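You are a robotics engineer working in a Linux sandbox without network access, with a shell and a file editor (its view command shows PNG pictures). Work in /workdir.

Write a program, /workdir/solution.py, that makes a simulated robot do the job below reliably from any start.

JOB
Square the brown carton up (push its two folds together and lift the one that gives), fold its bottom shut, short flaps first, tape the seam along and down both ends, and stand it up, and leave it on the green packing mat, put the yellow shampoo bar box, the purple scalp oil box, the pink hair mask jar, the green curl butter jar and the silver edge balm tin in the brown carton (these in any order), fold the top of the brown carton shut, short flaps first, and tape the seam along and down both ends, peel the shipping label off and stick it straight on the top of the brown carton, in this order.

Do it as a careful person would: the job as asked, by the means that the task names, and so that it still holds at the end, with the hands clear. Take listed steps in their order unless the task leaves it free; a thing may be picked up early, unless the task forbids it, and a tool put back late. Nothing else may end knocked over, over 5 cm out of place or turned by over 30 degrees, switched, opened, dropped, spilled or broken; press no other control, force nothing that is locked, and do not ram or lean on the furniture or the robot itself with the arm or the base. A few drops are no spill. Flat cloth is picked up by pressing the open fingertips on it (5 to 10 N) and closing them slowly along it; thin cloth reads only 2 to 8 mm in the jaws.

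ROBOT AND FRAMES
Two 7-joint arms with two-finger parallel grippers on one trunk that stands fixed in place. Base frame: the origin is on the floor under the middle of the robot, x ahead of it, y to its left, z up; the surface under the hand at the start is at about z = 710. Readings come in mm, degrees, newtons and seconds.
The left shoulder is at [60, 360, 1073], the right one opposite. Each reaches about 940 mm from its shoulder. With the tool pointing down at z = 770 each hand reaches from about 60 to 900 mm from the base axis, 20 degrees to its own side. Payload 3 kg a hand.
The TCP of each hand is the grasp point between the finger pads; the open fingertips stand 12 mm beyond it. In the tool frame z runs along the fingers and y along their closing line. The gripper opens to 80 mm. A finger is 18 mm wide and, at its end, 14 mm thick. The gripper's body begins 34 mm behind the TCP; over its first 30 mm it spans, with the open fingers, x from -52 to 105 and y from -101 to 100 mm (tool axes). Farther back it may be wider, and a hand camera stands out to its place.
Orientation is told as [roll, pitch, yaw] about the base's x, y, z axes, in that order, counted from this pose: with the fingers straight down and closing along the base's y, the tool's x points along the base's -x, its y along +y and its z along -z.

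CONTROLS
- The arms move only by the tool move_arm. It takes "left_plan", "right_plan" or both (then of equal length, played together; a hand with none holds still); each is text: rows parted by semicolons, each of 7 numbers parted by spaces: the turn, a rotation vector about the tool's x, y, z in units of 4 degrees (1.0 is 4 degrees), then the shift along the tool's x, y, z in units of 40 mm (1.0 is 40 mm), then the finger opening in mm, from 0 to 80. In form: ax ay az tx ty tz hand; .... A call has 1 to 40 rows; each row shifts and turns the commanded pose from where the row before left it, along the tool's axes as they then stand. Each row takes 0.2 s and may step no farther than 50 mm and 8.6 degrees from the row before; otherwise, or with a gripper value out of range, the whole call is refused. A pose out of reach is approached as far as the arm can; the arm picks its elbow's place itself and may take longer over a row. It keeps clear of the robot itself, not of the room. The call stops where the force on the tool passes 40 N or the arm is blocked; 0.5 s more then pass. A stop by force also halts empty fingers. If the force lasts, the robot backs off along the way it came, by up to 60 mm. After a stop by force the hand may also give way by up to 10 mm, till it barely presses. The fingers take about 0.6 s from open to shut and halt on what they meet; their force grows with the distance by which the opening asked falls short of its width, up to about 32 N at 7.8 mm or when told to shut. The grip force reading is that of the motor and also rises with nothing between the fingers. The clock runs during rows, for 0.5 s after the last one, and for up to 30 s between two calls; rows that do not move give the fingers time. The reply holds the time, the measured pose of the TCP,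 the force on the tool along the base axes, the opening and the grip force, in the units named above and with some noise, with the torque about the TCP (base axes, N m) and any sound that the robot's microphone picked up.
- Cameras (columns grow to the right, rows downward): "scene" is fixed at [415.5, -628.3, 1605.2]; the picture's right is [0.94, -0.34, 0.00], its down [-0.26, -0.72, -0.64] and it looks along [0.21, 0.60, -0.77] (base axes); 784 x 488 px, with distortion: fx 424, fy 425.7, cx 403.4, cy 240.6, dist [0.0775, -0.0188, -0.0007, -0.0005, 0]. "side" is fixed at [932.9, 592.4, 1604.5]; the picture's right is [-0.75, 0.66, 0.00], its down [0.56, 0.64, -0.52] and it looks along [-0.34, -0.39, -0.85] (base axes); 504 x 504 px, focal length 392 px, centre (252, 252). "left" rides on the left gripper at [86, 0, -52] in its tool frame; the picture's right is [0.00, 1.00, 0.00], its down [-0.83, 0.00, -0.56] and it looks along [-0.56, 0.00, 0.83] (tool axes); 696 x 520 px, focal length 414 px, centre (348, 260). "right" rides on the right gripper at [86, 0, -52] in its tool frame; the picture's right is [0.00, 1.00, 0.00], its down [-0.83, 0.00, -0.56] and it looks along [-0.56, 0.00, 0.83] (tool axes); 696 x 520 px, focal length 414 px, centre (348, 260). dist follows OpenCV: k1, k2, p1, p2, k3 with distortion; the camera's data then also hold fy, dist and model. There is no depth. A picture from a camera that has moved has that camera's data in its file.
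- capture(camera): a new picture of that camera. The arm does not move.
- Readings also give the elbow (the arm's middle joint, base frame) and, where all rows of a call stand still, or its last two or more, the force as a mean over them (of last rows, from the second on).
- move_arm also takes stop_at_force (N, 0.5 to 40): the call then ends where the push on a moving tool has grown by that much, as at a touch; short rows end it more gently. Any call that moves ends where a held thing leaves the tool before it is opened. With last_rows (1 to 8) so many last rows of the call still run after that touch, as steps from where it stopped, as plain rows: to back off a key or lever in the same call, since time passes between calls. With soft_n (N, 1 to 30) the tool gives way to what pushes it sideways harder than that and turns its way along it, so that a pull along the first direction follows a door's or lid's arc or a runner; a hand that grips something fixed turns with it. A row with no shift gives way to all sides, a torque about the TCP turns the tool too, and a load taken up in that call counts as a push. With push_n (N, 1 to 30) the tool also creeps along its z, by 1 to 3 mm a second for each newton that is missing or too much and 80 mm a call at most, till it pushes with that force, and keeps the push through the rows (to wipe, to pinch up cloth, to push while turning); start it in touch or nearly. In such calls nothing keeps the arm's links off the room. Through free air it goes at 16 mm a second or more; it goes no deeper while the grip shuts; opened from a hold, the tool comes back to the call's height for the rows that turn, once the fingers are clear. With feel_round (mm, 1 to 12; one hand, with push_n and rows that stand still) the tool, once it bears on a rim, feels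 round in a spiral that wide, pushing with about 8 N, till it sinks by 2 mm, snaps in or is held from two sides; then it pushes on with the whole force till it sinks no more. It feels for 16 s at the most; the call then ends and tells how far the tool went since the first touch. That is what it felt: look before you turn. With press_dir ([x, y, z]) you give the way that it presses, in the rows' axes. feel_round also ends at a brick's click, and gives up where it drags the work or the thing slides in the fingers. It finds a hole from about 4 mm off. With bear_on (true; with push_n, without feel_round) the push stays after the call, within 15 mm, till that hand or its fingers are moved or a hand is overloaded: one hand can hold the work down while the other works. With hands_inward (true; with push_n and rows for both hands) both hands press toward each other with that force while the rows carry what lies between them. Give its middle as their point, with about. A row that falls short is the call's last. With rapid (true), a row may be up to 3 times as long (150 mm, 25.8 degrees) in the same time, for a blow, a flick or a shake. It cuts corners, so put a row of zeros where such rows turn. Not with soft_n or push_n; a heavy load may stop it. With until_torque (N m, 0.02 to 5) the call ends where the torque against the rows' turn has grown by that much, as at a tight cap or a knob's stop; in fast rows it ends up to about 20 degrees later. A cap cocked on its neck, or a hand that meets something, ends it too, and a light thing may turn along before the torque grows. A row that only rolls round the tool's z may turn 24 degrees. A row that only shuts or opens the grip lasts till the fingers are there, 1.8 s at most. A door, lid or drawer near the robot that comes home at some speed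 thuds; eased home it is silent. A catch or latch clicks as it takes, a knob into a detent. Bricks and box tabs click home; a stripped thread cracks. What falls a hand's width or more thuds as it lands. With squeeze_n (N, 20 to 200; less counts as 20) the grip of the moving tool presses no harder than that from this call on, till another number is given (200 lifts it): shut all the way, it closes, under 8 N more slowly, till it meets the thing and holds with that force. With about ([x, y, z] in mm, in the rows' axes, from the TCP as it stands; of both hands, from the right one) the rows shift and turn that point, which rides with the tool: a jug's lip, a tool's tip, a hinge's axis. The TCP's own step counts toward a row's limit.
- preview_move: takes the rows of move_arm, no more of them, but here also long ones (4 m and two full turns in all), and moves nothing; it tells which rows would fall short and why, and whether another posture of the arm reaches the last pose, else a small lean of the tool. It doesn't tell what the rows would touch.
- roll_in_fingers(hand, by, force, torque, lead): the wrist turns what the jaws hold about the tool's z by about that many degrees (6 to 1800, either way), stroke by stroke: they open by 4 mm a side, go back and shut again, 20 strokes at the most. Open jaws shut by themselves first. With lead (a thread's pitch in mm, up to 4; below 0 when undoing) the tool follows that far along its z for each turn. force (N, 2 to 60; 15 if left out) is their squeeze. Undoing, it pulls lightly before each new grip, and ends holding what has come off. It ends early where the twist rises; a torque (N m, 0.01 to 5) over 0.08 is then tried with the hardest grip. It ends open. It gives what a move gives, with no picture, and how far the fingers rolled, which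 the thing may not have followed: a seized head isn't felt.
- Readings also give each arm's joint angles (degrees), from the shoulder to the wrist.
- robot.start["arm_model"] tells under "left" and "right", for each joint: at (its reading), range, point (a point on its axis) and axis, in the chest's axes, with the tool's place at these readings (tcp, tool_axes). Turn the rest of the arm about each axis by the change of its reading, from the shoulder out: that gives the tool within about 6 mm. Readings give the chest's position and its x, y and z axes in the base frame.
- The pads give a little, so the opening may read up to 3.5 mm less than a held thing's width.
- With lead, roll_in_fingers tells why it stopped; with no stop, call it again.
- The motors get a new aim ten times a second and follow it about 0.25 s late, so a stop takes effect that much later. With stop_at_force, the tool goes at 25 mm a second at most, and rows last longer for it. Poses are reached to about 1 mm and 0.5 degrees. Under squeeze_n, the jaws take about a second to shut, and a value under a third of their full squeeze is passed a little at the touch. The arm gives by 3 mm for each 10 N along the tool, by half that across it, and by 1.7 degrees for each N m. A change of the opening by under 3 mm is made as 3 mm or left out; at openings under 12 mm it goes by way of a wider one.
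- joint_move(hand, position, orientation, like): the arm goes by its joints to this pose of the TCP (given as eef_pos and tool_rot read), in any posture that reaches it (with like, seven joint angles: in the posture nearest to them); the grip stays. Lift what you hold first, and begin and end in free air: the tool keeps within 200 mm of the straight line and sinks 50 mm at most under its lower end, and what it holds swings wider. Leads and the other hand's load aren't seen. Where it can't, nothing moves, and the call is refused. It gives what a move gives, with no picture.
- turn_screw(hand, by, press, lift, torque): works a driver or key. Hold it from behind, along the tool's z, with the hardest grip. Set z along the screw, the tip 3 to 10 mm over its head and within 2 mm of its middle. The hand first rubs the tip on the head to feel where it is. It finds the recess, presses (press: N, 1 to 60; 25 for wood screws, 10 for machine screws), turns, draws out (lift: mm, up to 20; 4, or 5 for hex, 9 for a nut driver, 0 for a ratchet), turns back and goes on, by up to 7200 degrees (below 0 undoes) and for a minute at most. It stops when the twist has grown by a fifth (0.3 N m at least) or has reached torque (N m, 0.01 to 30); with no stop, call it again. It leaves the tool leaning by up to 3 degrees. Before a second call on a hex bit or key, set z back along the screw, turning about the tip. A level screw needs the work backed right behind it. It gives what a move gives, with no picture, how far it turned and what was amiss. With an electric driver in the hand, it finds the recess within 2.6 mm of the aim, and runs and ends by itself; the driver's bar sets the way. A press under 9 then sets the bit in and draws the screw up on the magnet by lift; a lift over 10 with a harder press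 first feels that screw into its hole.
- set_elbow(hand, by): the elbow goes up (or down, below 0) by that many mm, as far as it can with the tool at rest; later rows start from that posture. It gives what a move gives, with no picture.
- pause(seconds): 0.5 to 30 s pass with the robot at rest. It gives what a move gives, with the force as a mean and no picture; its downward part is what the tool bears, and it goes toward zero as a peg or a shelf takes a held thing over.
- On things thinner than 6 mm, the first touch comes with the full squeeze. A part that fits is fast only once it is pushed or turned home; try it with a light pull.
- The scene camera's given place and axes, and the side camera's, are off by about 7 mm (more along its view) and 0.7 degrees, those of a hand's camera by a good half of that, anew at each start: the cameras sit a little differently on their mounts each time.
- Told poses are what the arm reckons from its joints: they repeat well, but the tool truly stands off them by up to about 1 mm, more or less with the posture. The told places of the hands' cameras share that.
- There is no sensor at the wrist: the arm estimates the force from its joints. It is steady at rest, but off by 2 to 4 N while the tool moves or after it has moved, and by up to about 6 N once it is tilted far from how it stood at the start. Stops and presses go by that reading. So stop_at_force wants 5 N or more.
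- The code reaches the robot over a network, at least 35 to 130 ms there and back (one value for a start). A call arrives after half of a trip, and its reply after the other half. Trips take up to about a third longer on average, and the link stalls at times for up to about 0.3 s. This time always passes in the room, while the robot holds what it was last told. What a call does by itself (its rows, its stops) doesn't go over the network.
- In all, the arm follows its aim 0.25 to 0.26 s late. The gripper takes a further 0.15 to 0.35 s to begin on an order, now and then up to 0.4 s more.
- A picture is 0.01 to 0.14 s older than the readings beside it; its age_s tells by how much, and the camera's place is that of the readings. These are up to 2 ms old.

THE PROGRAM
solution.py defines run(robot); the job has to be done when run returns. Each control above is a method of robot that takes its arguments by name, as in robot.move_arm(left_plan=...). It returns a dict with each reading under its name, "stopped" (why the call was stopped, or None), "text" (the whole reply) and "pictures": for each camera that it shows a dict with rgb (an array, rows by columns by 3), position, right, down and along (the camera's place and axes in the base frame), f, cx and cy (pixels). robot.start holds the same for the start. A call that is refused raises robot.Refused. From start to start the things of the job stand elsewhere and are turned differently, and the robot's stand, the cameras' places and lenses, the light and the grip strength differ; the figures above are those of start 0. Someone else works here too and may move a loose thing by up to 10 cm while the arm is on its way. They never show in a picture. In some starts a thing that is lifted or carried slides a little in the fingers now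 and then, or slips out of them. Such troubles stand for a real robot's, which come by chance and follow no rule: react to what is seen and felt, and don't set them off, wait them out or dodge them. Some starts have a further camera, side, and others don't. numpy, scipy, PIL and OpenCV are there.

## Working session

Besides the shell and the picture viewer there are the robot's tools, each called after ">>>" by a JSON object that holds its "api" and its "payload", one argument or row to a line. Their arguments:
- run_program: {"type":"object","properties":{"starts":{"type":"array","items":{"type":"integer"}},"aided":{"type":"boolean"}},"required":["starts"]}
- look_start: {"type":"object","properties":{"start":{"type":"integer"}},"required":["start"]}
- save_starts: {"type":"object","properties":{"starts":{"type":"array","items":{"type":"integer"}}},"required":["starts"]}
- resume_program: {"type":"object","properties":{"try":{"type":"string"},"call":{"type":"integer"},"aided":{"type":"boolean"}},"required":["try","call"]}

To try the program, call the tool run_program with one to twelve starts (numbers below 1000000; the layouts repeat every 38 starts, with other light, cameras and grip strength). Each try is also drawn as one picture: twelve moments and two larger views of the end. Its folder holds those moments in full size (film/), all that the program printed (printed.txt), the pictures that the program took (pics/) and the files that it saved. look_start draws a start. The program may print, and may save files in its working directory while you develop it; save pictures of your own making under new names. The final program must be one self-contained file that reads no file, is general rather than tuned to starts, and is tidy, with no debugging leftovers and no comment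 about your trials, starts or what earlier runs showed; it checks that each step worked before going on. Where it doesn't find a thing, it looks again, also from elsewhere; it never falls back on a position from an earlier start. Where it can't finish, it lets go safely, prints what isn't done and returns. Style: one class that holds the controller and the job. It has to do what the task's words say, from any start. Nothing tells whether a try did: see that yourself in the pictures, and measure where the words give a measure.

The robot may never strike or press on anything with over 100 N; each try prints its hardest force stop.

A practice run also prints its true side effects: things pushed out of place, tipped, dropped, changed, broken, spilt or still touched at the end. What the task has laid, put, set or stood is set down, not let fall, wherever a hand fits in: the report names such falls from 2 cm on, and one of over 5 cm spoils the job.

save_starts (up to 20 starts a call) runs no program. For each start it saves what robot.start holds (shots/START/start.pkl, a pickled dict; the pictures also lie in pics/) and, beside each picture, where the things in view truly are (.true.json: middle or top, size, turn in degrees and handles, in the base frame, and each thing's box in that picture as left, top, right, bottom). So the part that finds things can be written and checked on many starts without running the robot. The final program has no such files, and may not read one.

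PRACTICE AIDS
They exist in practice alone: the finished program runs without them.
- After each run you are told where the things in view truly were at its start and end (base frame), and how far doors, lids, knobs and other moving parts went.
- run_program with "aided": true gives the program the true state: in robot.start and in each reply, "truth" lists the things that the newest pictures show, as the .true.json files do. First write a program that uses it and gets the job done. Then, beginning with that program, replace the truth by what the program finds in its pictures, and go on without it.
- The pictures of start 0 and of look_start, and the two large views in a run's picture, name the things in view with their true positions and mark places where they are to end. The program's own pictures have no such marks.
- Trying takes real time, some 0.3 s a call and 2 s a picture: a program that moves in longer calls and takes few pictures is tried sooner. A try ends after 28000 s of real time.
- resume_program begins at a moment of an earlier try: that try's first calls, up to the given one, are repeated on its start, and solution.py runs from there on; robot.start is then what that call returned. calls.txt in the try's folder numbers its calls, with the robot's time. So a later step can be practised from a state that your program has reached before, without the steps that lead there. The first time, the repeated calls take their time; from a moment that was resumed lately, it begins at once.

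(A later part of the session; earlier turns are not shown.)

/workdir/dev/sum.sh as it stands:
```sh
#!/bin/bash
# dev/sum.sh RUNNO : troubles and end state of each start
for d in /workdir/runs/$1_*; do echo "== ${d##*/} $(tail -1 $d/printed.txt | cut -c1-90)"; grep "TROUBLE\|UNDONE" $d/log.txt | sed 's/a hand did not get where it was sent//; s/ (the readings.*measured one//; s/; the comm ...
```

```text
truly, parts that move: brown carton back top flap turns from 90 (shut) to 0 (open) degrees: 0 at the start, -34.4 to 90.3 on the way, 90.1 at the end; brown carton back wall turns from 90 (shut) to 0 (open) degrees: 178 at the start, 45 to 178 on the way, 92.6 at the end; brown carton right top flap turns from 90 (shut) to 0 (open) degrees: -0 at the start, -141.3 to 104.8 on the way, 90 at the end; brown carton right wall turns from 90 (shut) to 0 (open) degrees: 2 at the start, 2 to 135 on the way, 87.4 at the end; brown carton back bottom flap turns from 90 (shut) to 0 (open) degrees: 0 at the start, -1.8 to 90.3 on the way, 90 at the end; brown carton right bottom flap turns from 90 (shut) to 0 (open) degrees: -0 at the start, -0 to 151.8 on the way, 89.7 at the end; brown carton left bottom flap turns from 90 (shut) to 0 (open) degrees: 0 at the start, 0 to 153.3 on the way, 89.7 at the end; brown carton front bottom flap turns from 90 (shut) to 0 (open) degrees: 0 at the start, -1.2 to 90.3 on the way, 90 at the end
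The carton is packed, taped and labelled.

start 140: the program ran to its end; ended at 891 s after 469 calls; force stops 0; side effects: none; picture: runs/084_start140/film.png
truly, at the start (base frame, mm): brown carton middle [633.0, 120.0, 714.0], turned -78.0 degrees; green packing mat top [660.0, 105.0, 712.0], turned -90.0 degrees; yellow shampoo bar box middle [654.0, 545.0, 725.0], turned -129.0 degrees; brown carton inside top [590.0, 111.0, 790.0], turned -78.0 degrees; purple scalp oil box middle [854.0, 391.0, 727.0], turned 28.0 degrees; pink hair mask jar middle [448.0, 248.0, 731.0], turned -99.0 degrees; green curl butter jar middle [500.0, 396.0, 731.0], turned -81.0 degrees; silver edge balm tin middle [648.0, 425.0, 724.0], turned 121.0 degrees; shipping label middle [575.0, -348.0, 785.0], turned -87.0 degrees; brown carton back bottom flap middle [578.0, -45.0, 723.0], turned to 0.0 degrees (shut 90.0, open 0.0); brown carton right bottom flap middle [588.0, -74.0, 716.0], turned to -0.0 degrees (shut 90.0, open 0.0); brown carton front bottom flap middle [546.0, 102.0, 714.0], turned to 0.0 degrees (shut 90.0, open 0.0); brown carton back wall middle [665.0, -26.0, 723.0], turned to 178.0 degrees (shut 90.0, open 0.0); brown carton left bottom flap middle [544.0, 132.0, 720.0], turned to 0.0 degrees (shut 90.0, open 0.0); red tape gun middle [660.0, -200.0, 739.0], turned 0.0 degrees; brown carton left wall middle [627.0, 150.0, 720.0], turned to 2.0 degrees (shut 90.0, open 0.0)
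truly, at the end (base frame, mm): brown carton middle [640.0, -57.0, 764.0], turned 178.0 degrees; green packing mat top [660.0, 105.0, 712.0], turned -90.0 degrees; yellow shampoo bar box middle [573.0, 30.0, 734.0], turned -92.0 degrees; brown carton inside top [643.0, 20.0, 720.0], turned 178.0 degrees; purple scalp oil box middle [648.0, 26.0, 774.0], turned -97.0 degrees; pink hair mask jar middle [644.0, 31.0, 736.0], turned -85.0 degrees; green curl butter jar middle [577.0, 30.0, 770.0], turned 7.0 degrees; silver edge balm tin middle [701.0, 27.0, 733.0], turned -151.0 degrees; shipping label middle [642.0, -8.0, 817.0], turned -92.0 degrees; brown carton front top flap middle [642.0, -19.0, 815.0], turned to 90.3 degrees (shut 90.0, open 0.0); brown carton back top flap middle [638.0, 59.0, 815.0], turned to 90.2 degrees (shut 90.0, open 0.0); red tape gun middle [659.0, -215.0, 739.0], turned -2.0 degrees; brown carton back wall middle [640.0, 97.0, 764.0], turned to 92.6 degrees (shut 90.0, open 0.0); label feeder middle [601.0, -346.0, 747.0], turned -87.0 degrees; brown carton right top flap middle [571.0, 24.0, 811.0], turned to 89.9 degrees (shut 90.0, open 0.0); brown carton left top flap middle [709.0, 16.0, 811.0], turned to 89.9 degrees (shut 90.0, open 0.0)
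truly, parts that move: brown carton back bottom flap turns from 90 (shut) to 0 (open) degrees: 0 at the start, -2.1 to 90.3 on the way, 90 at the end; brown carton right bottom flap turns from 90 (shut) to 0 (open) degrees: -0 at the start, -0 to 153.4 on the way, 89.7 at the end; brown carton front bottom flap turns from 90 (shut) to 0 (open) degrees: 0 at the start, -1.2 to 90.3 on the way, 90 at the end; brown carton back wall turns from 90 (shut) to 0 (open) degrees: 178 at the start, 45 to 178 on the way, 92.6 at the end; brown carton left bottom flap turns from 90 (shut) to 0 (open) degrees: 0 at the start, 0 to 153.4 on the way, 89.7 at the end; brown carton left wall turns from 90 (shut) to 0 (open) degrees: 2 at the start, 2 to 135 on the way, 87.4 at the end; brown carton left top flap turns from 90 (shut) to 0 (open) degrees: 0 at the start, -137.1 to 128.4 on the way, 89.9 at the end; brown carton right wall turns from 90 (shut) to 0 (open) degrees: 2 at the start, 2 to 135 on the way, 87.4 at the end
168  (stopped in row 12 (right hand): the held thing left the tool; the comman ('tape_seam', 1227)
191 undone tape_seam
481  (stopped in row 9 (left hand): the held thing left the tool; the commande ('carry', 1429)
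546  (stopped in row 19 (left hand): the held thing left the tool; the command ('carry', 1429)
The carton is packed, taped and labelled.

start 142: the program ran to its end; ended at 805 s after 415 calls; force stops 0; side effects: none; picture: runs/084_start142/film.png
truly, at the start (base frame, mm): brown carton middle [624.0, 121.0, 714.0], turned -99.0 degrees; green packing mat top [660.0, 55.0, 712.0], turned -90.0 degrees; yellow shampoo bar box middle [743.0, 443.0, 725.0], turned -3.0 degrees; brown carton inside top [580.0, 128.0, 790.0], turned -99.0 degrees; purple scalp oil box middle [681.0, 324.0, 727.0], turned 159.0 degrees; pink hair mask jar middle [469.0, 297.0, 731.0], turned 44.0 degrees; green curl butter jar middle [538.0, 427.0, 731.0], turned 76.0 degrees; silver edge balm tin middle [459.0, 169.0, 724.0], turned -141.0 degrees; shipping label middle [479.0, -404.0, 785.0], turned -94.0 degrees; brown carton back bottom flap middle [512.0, -12.0, 723.0], turned to 0.0 degrees (shut 90.0, open 0.0); brown carton right bottom flap middle [511.0, -43.0, 716.0], turned to -0.0 degrees (shut 90.0, open 0.0); brown carton back wall middle [600.0, -27.0, 723.0], turned to 178.0 degrees (shut 90.0, open 0.0); brown carton right wall middle [595.0, -57.0, 716.0], turned to 2.0 degrees (shut 90.0, open 0.0); brown carton right top flap middle [679.0, -70.0, 716.0], turned to -0.0 degrees (shut 90.0, open 0.0); brown carton back top flap middle [688.0, -41.0, 723.0], turned to 0.0 degrees (shut 90.0, open 0.0); brown carton front bottom flap middle [537.0, 136.0, 714.0], turned to 0.0 degrees (shut 90.0, open 0.0)
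truly, at the end (base frame, mm): brown carton middle [642.0, -99.0, 764.0], turned 177.0 degrees; green packing mat top [660.0, 55.0, 712.0], turned -90.0 degrees; yellow shampoo bar box middle [576.0, -13.0, 734.0], turned 87.0 degrees; brown carton inside top [646.0, -22.0, 720.0], turned 177.0 degrees; pink hair mask jar middle [647.0, -16.0, 736.0], turned 131.0 degrees; green curl butter jar middle [583.0, -15.0, 770.0], turned 163.0 degrees; silver edge balm tin middle [704.0, -20.0, 733.0], turned -51.0 degrees; shipping label middle [630.0, -53.0, 817.0], turned -93.0 degrees; brown carton front top flap middle [644.0, -61.0, 815.0], turned to 90.3 degrees (shut 90.0, open 0.0); brown carton back top flap middle [643.0, 16.0, 815.0], turned to 90.1 degrees (shut 90.0, open 0.0); red tape gun middle [675.0, -237.0, 739.0], turned 0.0 degrees; brown carton back wall middle [645.0, 55.0, 764.0], turned to 92.1 degrees (shut 90.0, open 0.0); brown carton right top flap middle [575.0, -18.0, 811.0], turned to 89.9 degrees (shut 90.0, open 0.0); brown carton left top flap middle [712.0, -27.0, 811.0], turned to 89.9 degrees (shut 90.0, open 0.0); label feeder middle [505.0, -406.0, 747.0], turned -94.0 degrees; brown carton right wall middle [537.0, -17.0, 764.0], turned to 87.9 degrees (shut 90.0, open 0.0)
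truly, parts that move: brown carton back bottom flap turns from 90 (shut) to 0 (open) degrees: 0 at the start, -1.5 to 90.4 on the way, 90 at the end; brown carton right bottom flap turns from 90 (shut) to 0 (open) degrees: -0 at the start, -0 to 154.7 on the way, 89.7 at the end; brown carton back wall turns from 90 (shut) to 0 (open) degrees: 178 at the start, 45 to 178 on the way, 92.1 at the end; brown carton right wall turns from 90 (shut) to 0 (open) degrees: 2 at the start, 2 to 135 on the way, 87.9 at the end; brown carton right top flap turns from 90 (shut) to 0 (open) degrees: -0 at the start, -141 to 104.4 on the way, 89.9 at the end; brown carton back top flap turns from 90 (shut) to 0 (open) degrees: 0 at the start, -34.2 to 90.3 on the way, 90.1 at the end; brown carton front bottom flap turns from 90 (shut) to 0 (open) degrees: 0 at the start, -1.2 to 90.3 on the way, 90 at the end; brown carton left bottom flap turns from 90 (shut) to 0 (open) degrees: 0 at the start, 0 to 149.7 on the way, 89.7 at the end
The carton is packed, taped and labelled.

start 134: the program ran to its end; ended at 936 s after 481 calls; force stops 1, the hardest at 48 N; side effects: pk bar was dropped, not set down; picture: runs/084_start134/film.png
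truly, at the start (base frame, mm): brown carton middle [710.0, 91.0, 714.0], turned -180.0 degrees; green packing mat top [710.0, 105.0, 712.0], turned -90.0 degrees; yellow shampoo bar box middle [677.0, 552.0, 725.0], turned -147.0 degrees; brown carton inside top [709.0, 135.0, 790.0], turned -180.0 degrees; purple scalp oil box middle [902.0, 491.0, 727.0], turned 148.0 degrees; pink hair mask jar middle [852.0, 365.0, 731.0], turned -124.0 degrees; green curl butter jar middle [663.0, 363.0, 731.0], turned -79.0 degrees; silver edge balm tin middle [582.0, 404.0, 724.0], turned 96.0 degrees; shipping label middle [561.0, -364.0, 785.0], turned -90.0 degrees; brown carton right top flap middle [530.0, 5.0, 716.0], turned to -0.0 degrees (shut 90.0, open 0.0); brown carton back top flap middle [560.0, 1.0, 723.0], turned to 0.0 degrees (shut 90.0, open 0.0); brown carton right wall middle [529.0, 90.0, 716.0], turned to 2.0 degrees (shut 90.0, open 0.0); brown carton back wall middle [560.0, 90.0, 723.0], turned to 178.0 degrees (shut 90.0, open 0.0); brown carton right bottom flap middle [529.0, 175.0, 716.0], turned to -0.0 degrees (shut 90.0, open 0.0); brown carton back bottom flap middle [559.0, 179.0, 723.0], turned to 0.0 degrees (shut 90.0, open 0.0); brown carton front top flap middle [710.0, 2.0, 714.0], turned to 0.0 degrees (shut 90.0, open 0.0)
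truly, at the end (base frame, mm): brown carton middle [686.0, -60.0, 764.0], turned 177.0 degrees; green packing mat top [710.0, 105.0, 712.0], turned -90.0 degrees; yellow shampoo bar box middle [612.0, 18.0, 734.0], turned -88.0 degrees; brown carton inside top [690.0, 17.0, 720.0], turned 177.0 degrees; purple scalp oil box middle [696.0, 22.0, 774.0], turned -96.0 degrees; pink hair mask jar middle [690.0, 23.0, 736.0], turned -127.0 degrees; shipping label middle [687.0, -13.0, 817.0], turned -93.0 degrees; brown carton front top flap middle [688.0, -22.0, 815.0], turned to 90.2 degrees (shut 90.0, open 0.0); brown carton back top flap middle [685.0, 56.0, 815.0], turned to 90.1 degrees (shut 90.0, open 0.0); brown carton back wall middle [687.0, 94.0, 764.0], turned to 92.5 degrees (shut 90.0, open 0.0); brown carton right top flap middle [618.0, 22.0, 811.0], turned to 89.9 degrees (shut 90.0, open 0.0); red tape gun middle [749.0, -196.0, 739.0], turned 5.0 degrees; label feeder middle [587.0, -364.0, 747.0], turned -90.0 degrees; brown carton left top flap middle [755.0, 12.0, 811.0], turned to 89.9 degrees (shut 90.0, open 0.0); brown carton right wall middle [580.0, 22.0, 764.0], turned to 87.5 degrees (shut 90.0, open 0.0); brown carton front bottom flap middle [688.0, -22.0, 714.0], turned to 90.0 degrees (shut 90.0, open 0.0)
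truly, parts that move: brown carton right top flap turns from 90 (shut) to 0 (open) degrees: -0 at the start, -142.2 to 105 on the way, 89.9 at the end; brown carton back top flap turns from 90 (shut) to 0 (open) degrees: 0 at the start, -34.3 to 90.3 on the way, 90.1 at the end; brown carton right wall turns from 90 (shut) to 0 (open) degrees: 2 at the start, 2 to 135 on the way, 87.5 at the end; brown carton back wall turns from 90 (shut) to 0 (open) degrees: 178 at the start, 45 to 178 on the way, 92.5 at the end; brown carton right bottom flap turns from 90 (shut) to 0 (open) degrees: -0 at the start, -0 to 153.8 on the way, 89.7 at the end; brown carton back bottom flap turns from 90 (shut) to 0 (open) degrees: 0 at the start, -1.9 to 90.4 on the way, 90 at the end; brown carton front top flap turns from 90 (shut) to 0 (open) degrees: 0 at the start, -33.9 to 90.6 on the way, 90.2 at the end; brown carton front bottom flap turns from 90 (shut) to 0 (open) degrees: 0 at the start, -1.2 to 90.3 on the way, 90 at the end
435  (stopped in row 4 (left hand): the held thing left the tool; the commande ('load', 1482)
710  (stopped in row 7 (right hand): the held thing left the tool; the command ('tape_seam', 1227)
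735 undone tape_seam
The carton is packed, taped and labelled.

start 146: the program ran to its end; ended at 852 s after 440 calls; force stops 0; side effects: none; picture: runs/084_start146/film.png
truly, at the start (base frame, mm): brown carton middle [606.0, 19.0, 714.0], turned -91.0 degrees; green packing mat top [610.0, 5.0, 712.0], turned -90.0 degrees; yellow shampoo bar box middle [678.0, 326.0, 725.0], turned 122.0 degrees; brown carton inside top [562.0, 19.0, 790.0], turned -91.0 degrees; purple scalp oil box middle [512.0, 317.0, 727.0], turned -24.0 degrees; pink hair mask jar middle [428.0, -56.0, 731.0], turned -27.0 degrees; green curl butter jar middle [401.0, 276.0, 731.0], turned -152.0 degrees; silver edge balm tin middle [555.0, 483.0, 724.0], turned 106.0 degrees; shipping label middle [669.0, -474.0, 785.0], turned -89.0 degrees; brown carton back bottom flap middle [516.0, -130.0, 723.0], turned to 0.0 degrees (shut 90.0, open 0.0); brown carton right bottom flap middle [520.0, -160.0, 716.0], turned to -0.0 degrees (shut 90.0, open 0.0); brown carton back wall middle [605.0, -131.0, 723.0], turned to 178.0 degrees (shut 90.0, open 0.0); brown carton right wall middle [605.0, -161.0, 716.0], turned to 2.0 degrees (shut 90.0, open 0.0); brown carton front bottom flap middle [517.0, 20.0, 714.0], turned to 0.0 degrees (shut 90.0, open 0.0); red tape gun middle [568.0, -316.0, 739.0], turned 1.0 degrees; brown carton back top flap middle [694.0, -132.0, 723.0], turned to 0.0 degrees (shut 90.0, open 0.0)
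truly, at the end (base frame, mm): brown carton middle [614.0, -136.0, 764.0], turned 179.0 degrees; green packing mat top [610.0, 5.0, 712.0], turned -90.0 degrees; yellow shampoo bar box middle [547.0, -52.0, 734.0], turned -90.0 degrees; brown carton inside top [615.0, -60.0, 720.0], turned 179.0 degrees; purple scalp oil box middle [620.0, -51.0, 774.0], turned 89.0 degrees; pink hair mask jar middle [618.0, -60.0, 736.0], turned 47.0 degrees; green curl butter jar middle [553.0, -52.0, 770.0], turned -63.0 degrees; silver edge balm tin middle [676.0, -53.0, 733.0], turned -164.0 degrees; shipping label middle [618.0, -89.0, 817.0], turned -90.0 degrees; brown carton front top flap middle [614.0, -98.0, 815.0], turned to 90.3 degrees (shut 90.0, open 0.0); red tape gun middle [568.0, -313.0, 739.0], turned 2.0 degrees; brown carton back top flap middle [610.0, -21.0, 815.0], turned to 90.2 degrees (shut 90.0, open 0.0); brown carton back wall middle [611.0, 17.0, 764.0], turned to 92.3 degrees (shut 90.0, open 0.0); brown carton right top flap middle [544.0, -57.0, 811.0], turned to 89.9 degrees (shut 90.0, open 0.0); brown carton left top flap middle [681.0, -62.0, 811.0], turned to 90.0 degrees (shut 90.0, open 0.0); label feeder middle [695.0, -474.0, 747.0], turned -89.0 degrees
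truly, parts that move: brown carton back bottom flap turns from 90 (shut) to 0 (open) degrees: 0 at the start, -1.3 to 90.4 on the way, 90 at the end; brown carton right bottom flap turns from 90 (shut) to 0 (open) degrees: -0 at the start, -0 to 149.8 on the way, 89.7 at the end; brown carton back wall turns from 90 (shut) to 0 (open) degrees: 178 at the start, 45 to 178 on the way, 92.3 at the end; brown carton right wall turns from 90 (shut) to 0 (open) degrees: 2 at the start, 2 to 135 on the way, 87.7 at the end; brown carton front bottom flap turns from 90 (shut) to 0 (open) degrees: 0 at the start, -1.1 to 90.3 on the way, 90 at the end; brown carton back top flap turns from 90 (shut) to 0 (open) degrees: 0 at the start, -34.6 to 90.3 on the way, 90.2 at the end; brown carton left bottom flap turns from 90 (shut) to 0 (open) degrees: 0 at the start, -0.9 to 152.5 on the way, 89.7 at the end; brown carton left wall turns from 90 (shut) to 0 (open) degrees: 2 at the start, 2 to 135 on the way, 87.7 at the end
435  (stopped in row 3 (left hand): the force on the tool changed by as much a ('pick', 1443)
The carton is packed, taped and labelled.

start 147: the program ran to its end; ended at 1197 s after 655 calls; force stops 0; side effects: pk label is still touched; picture: runs/084_start147/film.png
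truly, at the start (base frame, mm): brown carton middle [477.0, 106.0, 714.0], turned -6.0 degrees; green packing mat top [610.0, 55.0, 712.0], turned -90.0 degrees; yellow shampoo bar box middle [570.0, 358.0, 725.0], turned -139.0 degrees; brown carton inside top [473.0, 62.0, 790.0], turned -6.0 degrees; purple scalp oil box middle [697.0, 382.0, 727.0], turned -116.0 degrees; pink hair mask jar middle [443.0, 322.0, 731.0], turned -14.0 degrees; green curl butter jar middle [605.0, 497.0, 731.0], turned 114.0 degrees; silver edge balm tin middle [510.0, 449.0, 724.0], turned 84.0 degrees; shipping label middle [491.0, -393.0, 785.0], turned -111.0 degrees; brown carton back bottom flap middle [618.0, 3.0, 723.0], turned to 0.0 degrees (shut 90.0, open 0.0); brown carton right bottom flap middle [648.0, 4.0, 716.0], turned to -0.0 degrees (shut 90.0, open 0.0); brown carton back wall middle [626.0, 92.0, 723.0], turned to 178.0 degrees (shut 90.0, open 0.0); carton leaflet middle [881.0, 84.0, 843.0], turned -89.0 degrees; brown carton right top flap middle [664.0, 174.0, 716.0], turned to -0.0 degrees (shut 90.0, open 0.0); brown carton back top flap middle [635.0, 180.0, 723.0], turned to 0.0 degrees (shut 90.0, open 0.0); brown carton left top flap middle [455.0, 194.0, 720.0], turned to 0.0 degrees (shut 90.0, open 0.0)
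truly, at the end (base frame, mm): brown carton middle [614.0, -102.0, 764.0], turned 180.0 degrees; green packing mat top [610.0, 55.0, 712.0], turned -90.0 degrees; yellow shampoo bar box middle [545.0, -17.0, 734.0], turned -89.0 degrees; purple scalp oil box middle [620.0, -17.0, 774.0], turned -92.0 degrees; pink hair mask jar middle [616.0, -18.0, 736.0], turned 77.0 degrees; green curl butter jar middle [551.0, -18.0, 770.0], turned -156.0 degrees; silver edge balm tin middle [676.0, -17.0, 733.0], turned 173.0 degrees; shipping label middle [596.0, -258.0, 1047.0], turned -91.0 degrees; brown carton front top flap middle [615.0, -63.0, 815.0], turned to 90.2 degrees (shut 90.0, open 0.0); brown carton back top flap middle [609.0, 14.0, 815.0], turned to 90.1 degrees (shut 90.0, open 0.0); brown carton back wall middle [609.0, 52.0, 764.0], turned to 92.5 degrees (shut 90.0, open 0.0); label feeder middle [515.0, -403.0, 747.0], turned -111.0 degrees; brown carton right top flap middle [543.0, -23.0, 811.0], turned to 89.9 degrees (shut 90.0, open 0.0); red tape gun middle [695.0, -236.0, 739.0], turned 0.0 degrees; brown carton left top flap middle [680.0, -27.0, 811.0], turned to 89.9 degrees (shut 90.0, open 0.0); brown carton right wall middle [505.0, -24.0, 764.0], turned to 87.5 degrees (shut 90.0, open 0.0)
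truly, parts that move: brown carton back bottom flap turns from 90 (shut) to 0 (open) degrees: 0 at the start, -2.3 to 90.3 on the way, 90 at the end; brown carton right bottom flap turns from 90 (shut) to 0 (open) degrees: -0 at the start, -0.1 to 155.2 on the way, 89.7 at the end; brown carton back wall turns from 90 (shut) to 0 (open) degrees: 178 at the start, 45 to 178 on the way, 92.5 at the end; brown carton right top flap turns from 90 (shut) to 0 (open) degrees: -0 at the start, -142 to 104.5 on the way, 89.9 at the end; brown carton back top flap turns from 90 (shut) to 0 (open) degrees: 0 at the start, -34.1 to 90.3 on the way, 90.1 at the end; brown carton left top flap turns from 90 (shut) to 0 (open) degrees: 0 at the start, -142.3 to 129.7 on the way, 89.9 at the end; brown carton front top flap turns from 90 (shut) to 0 (open) degrees: 0 at the start, -33.9 to 90.7 on the way, 90.2 at the end; brown carton left wall turns from 90 (shut) to 0 (open) degrees: 2 at the start, 2 to 135 on the way, 87.5 at the end
447 the hand missed the yellow box ('pick', 1446)
808 undone tape_seam
1021 undone stick_label
1089 the label is nowhere to be seen ('see_label', 942)
1106 undone stick_label
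1176 the label is nowhere to be seen ('see_label', 942)
1193 undone stick_label
Stopped, as the label is nowhere to be seen. Not done: stick the label on, leave the carton on the mat.

start 148: the program ran to its end; ended at 927 s after 462 calls; force stops 0; side effects: none; picture: runs/084_start148/film.png
truly, at the start (base frame, mm): brown carton middle [643.0, 117.0, 714.0], turned -89.0 degrees; green packing mat top [610.0, 55.0, 712.0], turned -90.0 degrees; yellow shampoo bar box middle [551.0, 345.0, 725.0], turned -137.0 degrees; brown carton inside top [599.0, 116.0, 790.0], turned -89.0 degrees; purple scalp oil box middle [834.0, 362.0, 727.0], turned -17.0 degrees; pink hair mask jar middle [523.0, 436.0, 731.0], turned 158.0 degrees; green curl butter jar middle [678.0, 366.0, 731.0], turned 60.0 degrees; silver edge balm tin middle [391.0, 177.0, 724.0], turned -86.0 degrees; shipping label middle [476.0, -404.0, 785.0], turned -78.0 degrees; brown carton back bottom flap middle [557.0, -35.0, 723.0], turned to 0.0 degrees (shut 90.0, open 0.0); brown carton right bottom flap middle [561.0, -65.0, 716.0], turned to -0.0 degrees (shut 90.0, open 0.0); brown carton back wall middle [646.0, -33.0, 723.0], turned to 178.0 degrees (shut 90.0, open 0.0); brown carton left bottom flap middle [558.0, 145.0, 720.0], turned to 0.0 degrees (shut 90.0, open 0.0); red tape gun middle [582.0, -247.0, 739.0], turned -1.0 degrees; brown carton front bottom flap middle [554.0, 115.0, 714.0], turned to 0.0 degrees (shut 90.0, open 0.0); brown carton left wall middle [643.0, 147.0, 720.0], turned to 2.0 degrees (shut 90.0, open 0.0)
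truly, at the end (base frame, mm): brown carton middle [614.0, -100.0, 764.0], turned -179.0 degrees; green packing mat top [610.0, 55.0, 712.0], turned -90.0 degrees; yellow shampoo bar box middle [544.0, -19.0, 734.0], turned 92.0 degrees; brown carton inside top [613.0, -23.0, 720.0], turned -179.0 degrees; purple scalp oil box middle [619.0, -20.0, 774.0], turned 88.0 degrees; pink hair mask jar middle [614.0, -14.0, 736.0], turned -111.0 degrees; green curl butter jar middle [550.0, -18.0, 770.0], turned 152.0 degrees; silver edge balm tin middle [671.0, -13.0, 733.0], turned 6.0 degrees; shipping label middle [598.0, -53.0, 817.0], turned -89.0 degrees; brown carton front top flap middle [613.0, -62.0, 815.0], turned to 90.2 degrees (shut 90.0, open 0.0); brown carton back top flap middle [606.0, 15.0, 815.0], turned to 90.1 degrees (shut 90.0, open 0.0); red tape gun middle [583.0, -252.0, 739.0], turned -1.0 degrees; brown carton back wall middle [605.0, 53.0, 764.0], turned to 92.6 degrees (shut 90.0, open 0.0); brown carton right top flap middle [541.0, -23.0, 811.0], turned to 89.9 degrees (shut 90.0, open 0.0); label feeder middle [501.0, -399.0, 747.0], turned -78.0 degrees; brown carton left top flap middle [678.0, -24.0, 811.0], turned to 89.9 degrees (shut 90.0, open 0.0)
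truly, parts that move: brown carton back bottom flap turns from 90 (shut) to 0 (open) degrees: 0 at the start, -2.2 to 90.3 on the way, 90 at the end; brown carton right bottom flap turns from 90 (shut) to 0 (open) degrees: -0 at the start, -0 to 152.7 on the way, 89.7 at the end; brown carton back wall turns from 90 (shut) to 0 (open) degrees: 178 at the start, 45 to 178 on the way, 92.6 at the end; brown carton left bottom flap turns from 90 (shut) to 0 (open) degrees: 0 at the start, -1.5 to 150.5 on the way, 89.7 at the end; brown carton front bottom flap turns from 90 (shut) to 0 (open) degrees: 0 at the start, -1.2 to 90.3 on the way, 90 at the end; brown carton left wall turns from 90 (shut) to 0 (open) degrees: 2 at the start, 2 to 135 on the way, 87.4 at the end; brown carton right wall turns from 90 (shut) to 0 (open) degrees: 2 at the start, 2 to 135 on the way, 87.4 at the end; brown carton right top flap turns from 90 (shut) to 0 (open) degrees: -0 at the start, -140.3 to 104.3 on the way, 89.9 at the end
110  (out of reach) ('pinch_longs', 1084)
117 undone carry
860 undone stick_label
The carton is packed, taped and labelled.

start 149: the program ran to its end; ended at 838 s after 419 calls; force stops 0; side effects: none; picture: runs/084_start149/film.png
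truly, at the start (base frame, mm): brown carton middle [482.0, -65.0, 714.0], turned 170.0 degrees; green packing mat top [610.0, 5.0, 712.0], turned -90.0 degrees; yellow shampoo bar box middle [588.0, 469.0, 725.0], turned -162.0 degrees; brown carton inside top [488.0, -20.0, 791.0], turned 170.0 degrees; purple scalp oil box middle [843.0, 379.0, 727.0], turned 89.0 degrees; pink hair mask jar middle [378.0, 193.0, 731.0], turned -67.0 degrees; green curl butter jar middle [456.0, 377.0, 731.0], turned 131.0 degrees; silver edge balm tin middle [576.0, 261.0, 724.0], turned 46.0 degrees; shipping label middle [693.0, -454.0, 785.0], turned -85.0 degrees; red tape gun middle [634.0, -293.0, 739.0], turned 2.0 degrees; brown carton left top flap middle [497.0, -153.0, 721.0], turned to 0.0 degrees (shut 90.0, open 0.0); brown carton left wall middle [511.0, -70.0, 721.0], turned to 2.0 degrees (shut 90.0, open 0.0); brown carton front top flap middle [467.0, -152.0, 714.0], turned to 0.1 degrees (shut 90.0, open 0.0); brown carton left bottom flap middle [526.0, 14.0, 722.0], turned to 0.0 degrees (shut 90.0, open 0.0); brown carton front bottom flap middle [497.0, 23.0, 714.0], turned to 0.1 degrees (shut 90.0, open 0.0); carton leaflet middle [894.0, 21.0, 843.0], turned -84.0 degrees
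truly, at the end (base frame, mm): brown carton middle [617.0, -134.0, 764.0], turned 180.0 degrees; green packing mat top [610.0, 5.0, 712.0], turned -90.0 degrees; yellow shampoo bar box middle [546.0, -47.0, 734.0], turned -90.0 degrees; brown carton inside top [617.0, -57.0, 720.0], turned 180.0 degrees; purple scalp oil box middle [623.0, -52.0, 774.0], turned 88.0 degrees; pink hair mask jar middle [618.0, -48.0, 736.0], turned 23.0 degrees; green curl butter jar middle [553.0, -49.0, 770.0], turned -138.0 degrees; silver edge balm tin middle [678.0, -48.0, 733.0], turned 137.0 degrees; shipping label middle [601.0, -90.0, 817.0], turned -91.0 degrees; brown carton front top flap middle [617.0, -96.0, 815.0], turned to 90.3 degrees (shut 90.0, open 0.0); brown carton back top flap middle [611.0, -18.0, 815.0], turned to 90.1 degrees (shut 90.0, open 0.0); red tape gun middle [638.0, -289.0, 739.0], turned 2.0 degrees; brown carton back wall middle [611.0, 20.0, 764.0], turned to 92.6 degrees (shut 90.0, open 0.0); brown carton right top flap middle [545.0, -55.0, 811.0], turned to 90.0 degrees (shut 90.0, open 0.0); brown carton left top flap middle [683.0, -59.0, 811.0], turned to 90.0 degrees (shut 90.0, open 0.0); label feeder middle [719.0, -452.0, 747.0], turned -85.0 degrees
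truly, parts that move: brown carton left top flap turns from 90 (shut) to 0 (open) degrees: 0 at the start, -141.4 to 128.2 on the way, 90 at the end; brown carton left wall turns from 90 (shut) to 0 (open) degrees: 2 at the start, 2 to 135 on the way, 87.4 at the end; brown carton front top flap turns from 90 (shut) to 0 (open) degrees: 0.1 at the start, -34.1 to 90.7 on the way, 90.3 at the end; brown carton left bottom flap turns from 90 (shut) to 0 (open) degrees: 0 at the start, 0 to 156.1 on the way, 89.7 at the end; brown carton front bottom flap turns from 90 (shut) to 0 (open) degrees: 0.1 at the start, -1.3 to 90.3 on the way, 90 at the end; brown carton back bottom flap turns from 90 (shut) to 0 (open) degrees: 0 at the start, -0.4 to 90.3 on the way, 90 at the end; brown carton right bottom flap turns from 90 (shut) to 0 (open) degrees: 0 at the start, 0 to 149.4 on the way, 89.7 at the end; brown carton back wall turns from 90 (shut) to 0 (open) degrees: 178 at the start, 45 to 178 on the way, 92.6 at the end
The carton is packed, taped and labelled.

start 150: the program ran to its end; ended at 805 s after 410 calls; force stops 0; side effects: none; picture: runs/084_start150/film.png
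truly, at the start (base frame, mm): brown carton middle [546.0, 133.0, 714.0], turned -87.0 degrees; green packing mat top [610.0, 105.0, 712.0], turned -90.0 degrees; yellow shampoo bar box middle [673.0, 441.0, 725.0], turned 26.0 degrees; brown carton inside top [502.0, 130.0, 790.0], turned -87.0 degrees; purple scalp oil box middle [564.0, 428.0, 727.0], turned -49.0 degrees; pink hair mask jar middle [446.0, 371.0, 731.0], turned 130.0 degrees; green curl butter jar middle [592.0, 568.0, 731.0], turned -180.0 degrees; silver edge balm tin middle [716.0, 354.0, 724.0], turned -6.0 degrees; shipping label middle [635.0, -351.0, 785.0], turned -81.0 degrees; brown carton back wall middle [554.0, -17.0, 723.0], turned to 178.0 degrees (shut 90.0, open 0.0); brown carton back top flap middle [643.0, -12.0, 723.0], turned to 0.0 degrees (shut 90.0, open 0.0); brown carton back bottom flap middle [465.0, -22.0, 723.0], turned to 0.0 degrees (shut 90.0, open 0.0); red tape gun middle [535.0, -186.0, 739.0], turned -5.0 degrees; brown carton front top flap middle [635.0, 138.0, 714.0], turned to 0.0 degrees (shut 90.0, open 0.0); brown carton left wall middle [544.0, 163.0, 720.0], turned to 2.0 degrees (shut 90.0, open 0.0); brown carton left top flap middle [629.0, 168.0, 720.0], turned to 0.0 degrees (shut 90.0, open 0.0)
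truly, at the end (base frame, mm): brown carton middle [611.0, -48.0, 764.0], turned -179.0 degrees; green packing mat top [610.0, 105.0, 712.0], turned -90.0 degrees; yellow shampoo bar box middle [542.0, 36.0, 734.0], turned 91.0 degrees; purple scalp oil box middle [613.0, 39.0, 774.0], turned 91.0 degrees; pink hair mask jar middle [613.0, 39.0, 736.0], turned -139.0 degrees; green curl butter jar middle [546.0, 38.0, 770.0], turned -88.0 degrees; silver edge balm tin middle [671.0, 38.0, 733.0], turned 84.0 degrees; shipping label middle [611.0, -3.0, 817.0], turned -89.0 degrees; brown carton front top flap middle [611.0, -10.0, 815.0], turned to 90.2 degrees (shut 90.0, open 0.0); red tape gun middle [536.0, -190.0, 739.0], turned -4.0 degrees; brown carton back top flap middle [607.0, 67.0, 815.0], turned to 90.1 degrees (shut 90.0, open 0.0); brown carton back wall middle [606.0, 106.0, 764.0], turned to 91.2 degrees (shut 90.0, open 0.0); brown carton right top flap middle [540.0, 28.0, 811.0], turned to 89.9 degrees (shut 90.0, open 0.0); label feeder middle [660.0, -347.0, 747.0], turned -81.0 degrees; brown carton left top flap middle [677.0, 29.0, 811.0], turned to 89.9 degrees (shut 90.0, open 0.0); brown carton right wall middle [502.0, 27.0, 764.0], turned to 88.8 degrees (shut 90.0, open 0.0)
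truly, parts that move: brown carton back wall turns from 90 (shut) to 0 (open) degrees: 178 at the start, 45 to 178 on the way, 91.2 at the end; brown carton back top flap turns from 90 (shut) to 0 (open) degrees: 0 at the start, -33.6 to 90.3 on the way, 90.1 at the end; brown carton back bottom flap turns from 90 (shut) to 0 (open) degrees: 0 at the start, -1.6 to 90.5 on the way, 90 at the end; brown carton front top flap turns from 90 (shut) to 0 (open) degrees: 0 at the start, -33.7 to 90.9 on the way, 90.2 at the end; brown carton left wall turns from 90 (shut) to 0 (open) degrees: 2 at the start, 2 to 135 on the way, 88.8 at the end; brown carton left top flap turns from 90 (shut) to 0 (open) degrees: 0 at the start, -144.5 to 131.2 on the way, 89.9 at the end; brown carton left bottom flap turns from 90 (shut) to 0 (open) degrees: 0 at the start, 0 to 147.7 on the way, 89.7 at the end; brown carton front bottom flap turns from 90 (shut) to 0 (open) degrees: 0 at the start, -1.2 to 90.4 on the way, 90 at the end
The carton is packed, taped and labelled.

start 151: the program ran to its end; ended at 852 s after 431 calls; force stops 0; side effects: none; picture: runs/084_start151/film.png
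truly, at the start (base frame, mm): green packing mat top [660.0, 5.0, 712.0], turned -90.0 degrees; yellow shampoo bar box middle [660.0, 373.0, 725.0], turned 159.0 degrees; brown carton inside top [568.0, -88.0, 792.0], turned -162.0 degrees; purple scalp oil box middle [809.0, 386.0, 727.0], turned 53.0 degrees; pink hair mask jar middle [403.0, 196.0, 731.0], turned 80.0 degrees; green curl butter jar middle [712.0, 282.0, 731.0], turned -123.0 degrees; silver edge balm tin middle [610.0, 282.0, 724.0], turned 76.0 degrees; shipping label middle [671.0, -444.0, 785.0], turned -93.0 degrees; brown carton front top flap middle [610.0, -215.0, 717.0], turned to -0.0 degrees (shut 90.0, open 0.0); brown carton left top flap middle [638.0, -202.0, 724.0], turned to 0.0 degrees (shut 90.0, open 0.0); brown carton back top flap middle [467.0, -260.0, 721.0], turned to 0.0 degrees (shut 90.0, open 0.0); red tape gun middle [683.0, -293.0, 739.0], turned -1.0 degrees; brown carton left wall middle [612.0, -121.0, 723.0], turned to 2.0 degrees (shut 90.0, open 0.0); brown carton back wall middle [441.0, -175.0, 721.0], turned to 178.0 degrees (shut 90.0, open 0.0); label feeder middle [697.0, -446.0, 747.0], turned -93.0 degrees; brown carton left bottom flap middle [587.0, -40.0, 722.0], turned to 0.0 degrees (shut 90.0, open 0.0)
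truly, at the end (base frame, mm): brown carton middle [633.0, -132.0, 764.0], turned -179.0 degrees; green packing mat top [660.0, 5.0, 712.0], turned -90.0 degrees; yellow shampoo bar box middle [562.0, -48.0, 734.0], turned -88.0 degrees; brown carton inside top [632.0, -55.0, 720.0], turned -179.0 degrees; purple scalp oil box middle [636.0, -50.0, 774.0], turned 89.0 degrees; pink hair mask jar middle [633.0, -49.0, 736.0], turned 171.0 degrees; green curl butter jar middle [568.0, -50.0, 770.0], turned -31.0 degrees; silver edge balm tin middle [691.0, -48.0, 733.0], turned 166.0 degrees; shipping label middle [631.0, -85.0, 817.0], turned -89.0 degrees; brown carton front top flap middle [632.0, -94.0, 815.0], turned to 90.2 degrees (shut 90.0, open 0.0); brown carton back top flap middle [625.0, -17.0, 815.0], turned to 90.1 degrees (shut 90.0, open 0.0); brown carton back wall middle [624.0, 21.0, 764.0], turned to 92.6 degrees (shut 90.0, open 0.0); red tape gun middle [687.0, -297.0, 739.0], turned 0.0 degrees; brown carton right top flap middle [560.0, -55.0, 811.0], turned to 89.9 degrees (shut 90.0, open 0.0); brown carton left top flap middle [697.0, -56.0, 811.0], turned to 89.9 degrees (shut 90.0, open 0.0); label feeder middle [697.0, -446.0, 747.0], turned -93.0 degrees
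truly, parts that move: brown carton front top flap turns from 90 (shut) to 0 (open) degrees: -0 at the start, -34 to 90.5 on the way, 90.2 at the end; brown carton left top flap turns from 90 (shut) to 0 (open) degrees: 0 at the start, -140.5 to 130.7 on the way, 89.9 at the end; brown carton back top flap turns from 90 (shut) to 0 (open) degrees: 0 at the start, -34.2 to 90.3 on the way, 90.1 at the end; brown carton left wall turns from 90 (shut) to 0 (open) degrees: 2 at the start, 2 to 135 on the way, 87.4 at the end; brown carton back wall turns from 90 (shut) to 0 (open) degrees: 178 at the start, 45 to 178 on the way, 92.6 at the end; brown carton left bottom flap turns from 90 (shut) to 0 (open) degrees: 0 at the start, 0 to 150.7 on the way, 89.7 at the end; brown carton front bottom flap turns from 90 (shut) to 0 (open) degrees: -0 at the start, -1.2 to 90.3 on the way, 90 at the end; brown carton back bottom flap turns from 90 (shut) to 0 (open) degrees: 0 at the start, -1.6 to 90.3 on the way, 90 at the end
The carton is packed, taped and labelled.
```

```bash
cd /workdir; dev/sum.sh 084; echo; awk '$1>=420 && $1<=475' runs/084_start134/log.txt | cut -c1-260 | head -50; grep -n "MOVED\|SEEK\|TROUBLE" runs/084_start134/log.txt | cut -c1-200
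```

```text
== 084_start131 The carton is packed, taped and labelled.
TROUBLE  (stopped in row 19 (left hand): the held thing left the tool) [('load', 1481), ('carry', 1429)]
TROUBLE  (stopped in row 1 (right hand): the held thing left the tool) [('tape_seam', 1227)]
UNDONE tape_seam
== 084_start132 The carton is packed, taped and labelled.
TROUBLE the hand missed the pink jar [('load', 1467), ('pick', 1446)]
TROUBLE  (stopped in row 3 (right hand): the held thing left the tool) [('grab', 1175)]
== 084_start134 The carton is packed, taped and labelled.
TROUBLE  (stopped in row 4 (left hand): the held thing left the tool) [('load', 1482)]
TROUBLE  (stopped in row 7 (right hand): the held thing left the tool) [('tape_seam', 1227)]
UNDONE tape_seam
== 084_start137 The carton is packed, taped and labelled.
== 084_start140 The carton is packed, taped and labelled.
TROUBLE  (stopped in row 12 (right hand): the held thing left the tool) [('tape_seam', 1227)]
UNDONE tape_seam
TROUBLE  (stopped in row 9 (left hand): the held thing left the tool) [('load', 1481), ('carry', 1429)]
TROUBLE  (stopped in row 19 (left hand): the held thing left the tool) [('load', 1481), ('carry', 1429)]
== 084_start142 The carton is packed, taped and labelled.
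== 084_start146 The carton is packed, taped and labelled.
TROUBLE  (stopped in row 3 (left hand):  changed by as much as was asked; the commanded pose now lies on the row's line, as far along as the tool got) [('load', 1467), ('
== 084_start147 Stopped, as the label is nowhere to be seen. Not done: stick the label on, leave the carto
TROUBLE the hand missed the yellow box [('load', 1467), ('pick', 1446)]
UNDONE tape_seam
UNDONE stick_label
TROUBLE the label is nowhere to be seen [('stick_label', 1550), ('peel_label', 1534), ('see_label', 942)]
UNDONE stick_label
TROUBLE the label is nowhere to be seen [('stick_label', 1550), ('peel_label', 1534), ('see_label', 942)]
UNDONE stick_label
== 084_start148 The carton is packed, taped and labelled.
TROUBLE  (out of reach) [('carry', 1108), ('pinch_longs', 1084)]
UNDONE carry
UNDONE stick_label
== 084_start149 The carton is packed, taped and labelled.
== 084_start150 The carton is packed, taped and labelled.
== 084_start151 The carton is packed, taped and labelled.

 421 #218 seek:918           [649,551,987] F[-2,0,-2] M-0.28 o80.1 | [615,-187,1032] F[0,0,0] M0.23 o80.1 C[569,44,764] y88 t90 btf=-12 ftf=-13 lbf=90 ltf=-82 lw=88 
 425 #220 pick:1442          [680,552,788] F[-2,0,-1] M-0.15 o80.1 | [614,-187,1032] F[-1,-1,-1] M0.07 o80.1 C[569,44,764] y88 t90 btf=-12 ftf=-13 ltf=-82 lw=88 
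 428 #221 pick:1443          [680,552,743] F[-2,0,2] M-0.42 o80.1 | [615,-187,1031] F[0,0,-1] M0.09 o80.1 C[569,44,764] y88 t90 btf=-12 ftf=-13 ltf=-82 lw=88 
 430 #222 pick:1444          [679,552,743] F[-2,1,1] M-0.48 o49.5 | [615,-187,1031] F[0,0,-1] M0.08 o80.1 C[569,44,764] y88 t90 btf=-12 ftf=-13 ltf=-82 lw=88 
 434 #223 carry:1429         [662,299,811] F[1,-1,-1] M-0.07 o49.5 | [615,-187,1031] F[0,0,-1] M0.31 o80.1 C[569,44,764] y88 t90 bbf=90 btf=-12 ltf=-82 rbf=90 rtf=-82 rw=88 
 435 #224 load:1482          [660,238,872] F[-1,0,-1] M-0.09 o0.0 | [615,-187,1031] F[1,-2,-1] M0.32 o80.1 C[569,44,764] y88 t90 btf=-12 ftf=-13 ltf=-82 rbf=90 rtf=-82 rw=88 stopped in row 4 (left hand): the held thing left the tool; the commanded pose is now 
 437 #225 draw_clear:784     [660,238,872] F[0,-1,0] M-0.18 o0.0 | [615,-187,1031] F[1,-1,-1] M0.32 o80.1 C[569,44,764] y88 t90 btf=-12 ftf=-13 ltf=-82 rbf=90 rtf=-82 rw=88 
 438 #226 draw_clear:793     [660,238,872] F[-1,-1,0] M-0.2 o29.9 | [615,-187,1031] F[1,-1,-1] M0.32 o80.1 C[569,44,764] y88 t90 btf=-12 ftf=-13 ltf=-82 rbf=90 rtf=-82 rw=88 
 439 #227 draw_clear:794     [666,238,902] F[-1,-1,-1] M-0.38 o29.9 | [615,-194,1060] F[0,-1,-1] M0.16 o80.1 C[569,44,764] y88 t90 btf=-12 ftf=-13 ltf=-82 rbf=90 rtf=-82 rw=88 
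 440 #228 draw_clear:795     [666,238,990] F[-1,0,-2] M-0.23 o29.9 | [615,-194,1060] F[0,-1,-1] M0.15 o80.1 C[569,44,764] y88 t90 btf=-12 ftf=-13 ltf=-82 rbf=90 rtf=-82 rw=88 
 444 #229 step_back:821      [614,280,1030] F[1,-1,-1] M-0.02 o79.6 | [614,-188,1031] F[0,0,-2] M0.05 o80.1 C[569,44,764] y88 t90 btf=-12 ftf=-13 ltf=-82 lw=88 rtf=-82 rw=88 
 447 #232 is_packed:1500     [665,44,982] F[-1,0,0] M-0.2 o79.6 | [614,-188,1031] F[1,0,-1] M0.3 o80.1 C[569,44,764] y88 t90 btf=-12 ftf=-13 ltf=-82 lw=88 rtf=-82 rw=88 
 448 #234 step_back:820      [665,44,990] F[-1,0,-1] M-0.22 o79.6 | [614,-188,1031] F[1,0,-1] M0.31 o80.1 C[569,44,764] y88 t90 btf=-12 ftf=-13 ltf=-82 lw=88 rtf=-82 rw=88 
 452 #235 step_back:821      [614,280,1030] F[0,1,0] M-0.1 o79.6 | [614,-188,1031] F[0,0,-1] M0.19 o80.1 C[569,44,764] y88 t90 btf=-12 ftf=-13 ltf=-82 lw=88 rtf=-82 rw=88 
 455 #236 seek:918           [648,552,986] F[0,1,0] M-0.19 o79.6 | [614,-188,1031] F[0,0,0] M0.03 o80.1 C[569,44,764] y88 t90 btf=-12 ftf=-13 lbf=90 ltf=-82 lw=88 
 458 #238 seek:928           [630,274,985] F[0,0,-2] M-0.12 o79.6 | [614,-189,1031] F[-1,0,-1] M0.05 o80.1 C[569,44,764] y88 t90 btf=-12 ftf=-13 ltf=-82 lw=88 rbf=90 rtf=-82 rw=88 
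 462 #240 pick:1442          [661,275,787] F[1,-1,0] M-0.07 o79.6 | [614,-188,1031] F[0,0,-1] M0.13 o80.1 C[571,40,764] y89 t90 bbf=90 btf=-12 ltf=-81 rbf=90 rtf=-111 rw=88 
 464 #241 pick:1443          [661,275,743] F[0,1,4] M-0.06 o79.6 | [614,-188,1031] F[0,0,0] M0.12 o80.1 C[571,40,764] y89 t90 bbf=90 fbf=90 ltf=-81 rbf=90 rtf=-138 rw=88 
 466 #242 pick:1444          [661,275,743] F[-1,2,4] M-0.09 o49.5 | [614,-188,1031] F[0,0,0] M0.12 o80.1 C[571,40,764] y89 t90 bbf=90 fbf=90 ltf=-81 rbf=90 rtf=-138 rw=88 
 469 #243 carry:1429         [660,299,810] F[0,0,-1] M0.08 o49.5 | [614,-188,1031] F[0,0,-1] M0.12 o80.1 C[570,29,764] y89 t90 bbf=90 btf=-12 ltf=-81 rbf=90 rtf=-82 rw=88 
 472 #244 load:1482          [652,103,866] F[-1,0,-2] M-0.21 o49.5 | [614,-188,1031] F[-1,0,-1] M0.2 o80.1 C[570,29,764] y89 t90 bbf=90 btf=-12 ftf=-13 rbf=90 rtf=-82 rw=88 
 473 #245 load:1483          [654,103,813] F[-11,4,33] M-0.3 o49.5 | [613,-188,1031] F[-1,0,-1] M0.12 o80.1 C[571,31,764] y88 t90 bbf=90 btf=-12 ftf=-13 rbf=90 rtf=-85 rw=88 
 474 #246 load:1484          [655,102,814] F[-3,-2,6] M-0.27 o49.5 | [613,-188,1031] F[-1,1,-1] M0.16 o80.1 C[572,31,766] y88 t90 bbf=90 btf=-12 ftf=-13 rbf=90 rtf=-89 rw=88 stopped in row 2 (left hand): the force on the tool passed its limit at 48 N (the read
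8:SEEK 6 tape gun 2 [746,-204,739] 6 tilt 0 () err [2.8,0.2]
11:SEEK 8 label 2 [563,-365,785] 0 tilt 0 () err [2.0,-0.5]
80:SEEK 26 tape gun 2 [743,-202,739] 6 tilt 0 () err [0.3,1.6]
135:SEEK 32 tape gun 2 [746,-197,739] 6 tilt 0 () err [-0.1,1.0]
180:SEEK 40 silver tin 2 [581,404,738] 0 tilt 0 ((50, 50, 28),) err [-1.0,0.4]
182:SEEK 41 silver tin 1 [582,404,738] 0 tilt 0 ((50, 50, 28),) err [0.0,0.4]
196:SEEK 44 yellow box 1 [678,552,740] 34 tilt 0 ((68, 50, 30),) err [1.0,0.2]
203:TROUBLE a hand did not get where it was sent (stopped in row 4 (left hand): the held thing left the tool; the commanded pose is now the measured one) [('load', 1482)]
215:SEEK 49 yellow box 2 [661,275,740] -4 tilt 0 ((68, 50, 30),) err [1.2,1.7]
219:MOVED silver edge balm tin [654,-19,733] [652,-31,733] 0
232:SEEK 52 pink jar 1 [852,365,752] 0 tilt 0 ((52, 52, 42),) err [0.0,0.4]
240:MOVED pink hair mask jar [654,32,744] [654,32,737] 0
247:SEEK 55 purple box 1 [904,492,744] -32 tilt 0 ((90, 34, 34),) err [2.2,1.2]
253:MOVED purple scalp oil box [583,406,748] [583,406,728] 4
260:SEEK 56 purple box 1 [583,407,744] 2 tilt 0 ((90, 34, 34),) err [1.2,0.4]
274:SEEK 59 green jar 1 [662,363,752] 0 tilt 0 ((52, 52, 42),) err [-1.0,0.4]
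307:MOVED yellow shampoo bar box [648,111,734] [586,27,734] 0
308:MOVED pink hair mask jar [650,33,736] [665,24,737] 0
309:MOVED silver edge balm tin [647,-26,733] [723,16,733] 0
319:MOVED pink hair mask jar [664,24,736] [666,29,736] 0
320:MOVED silver edge balm tin [723,18,733] [724,24,733] 0
333:SEEK 71 tape gun 2 [746,-197,740] 6 tilt 1 () err [0.0,0.6]
340:TROUBLE a hand did not get where it was sent (stopped in row 7 (right hand): the held thing left the tool; the commanded pose is now the measured one) [('tape_seam', 1227)]
356:SEEK 77 tape gun 2 [769,-222,739] 13 tilt 0 () err [-0.4,1.3]
409:SEEK 83 tape gun 2 [749,-195,739] 6 tilt 0 () err [0.2,0.9]
411:SEEK 84 label 1 [560,-363,785] -0 tilt 0 () err [-0.6,0.6]
444:MOVED yellow shampoo bar box [588,26,734] [612,18,734] 0
445:MOVED pink hair mask jar [667,26,736] [690,23,736] 0
446:MOVED silver edge balm tin [726,21,733] [749,21,733] 0
```

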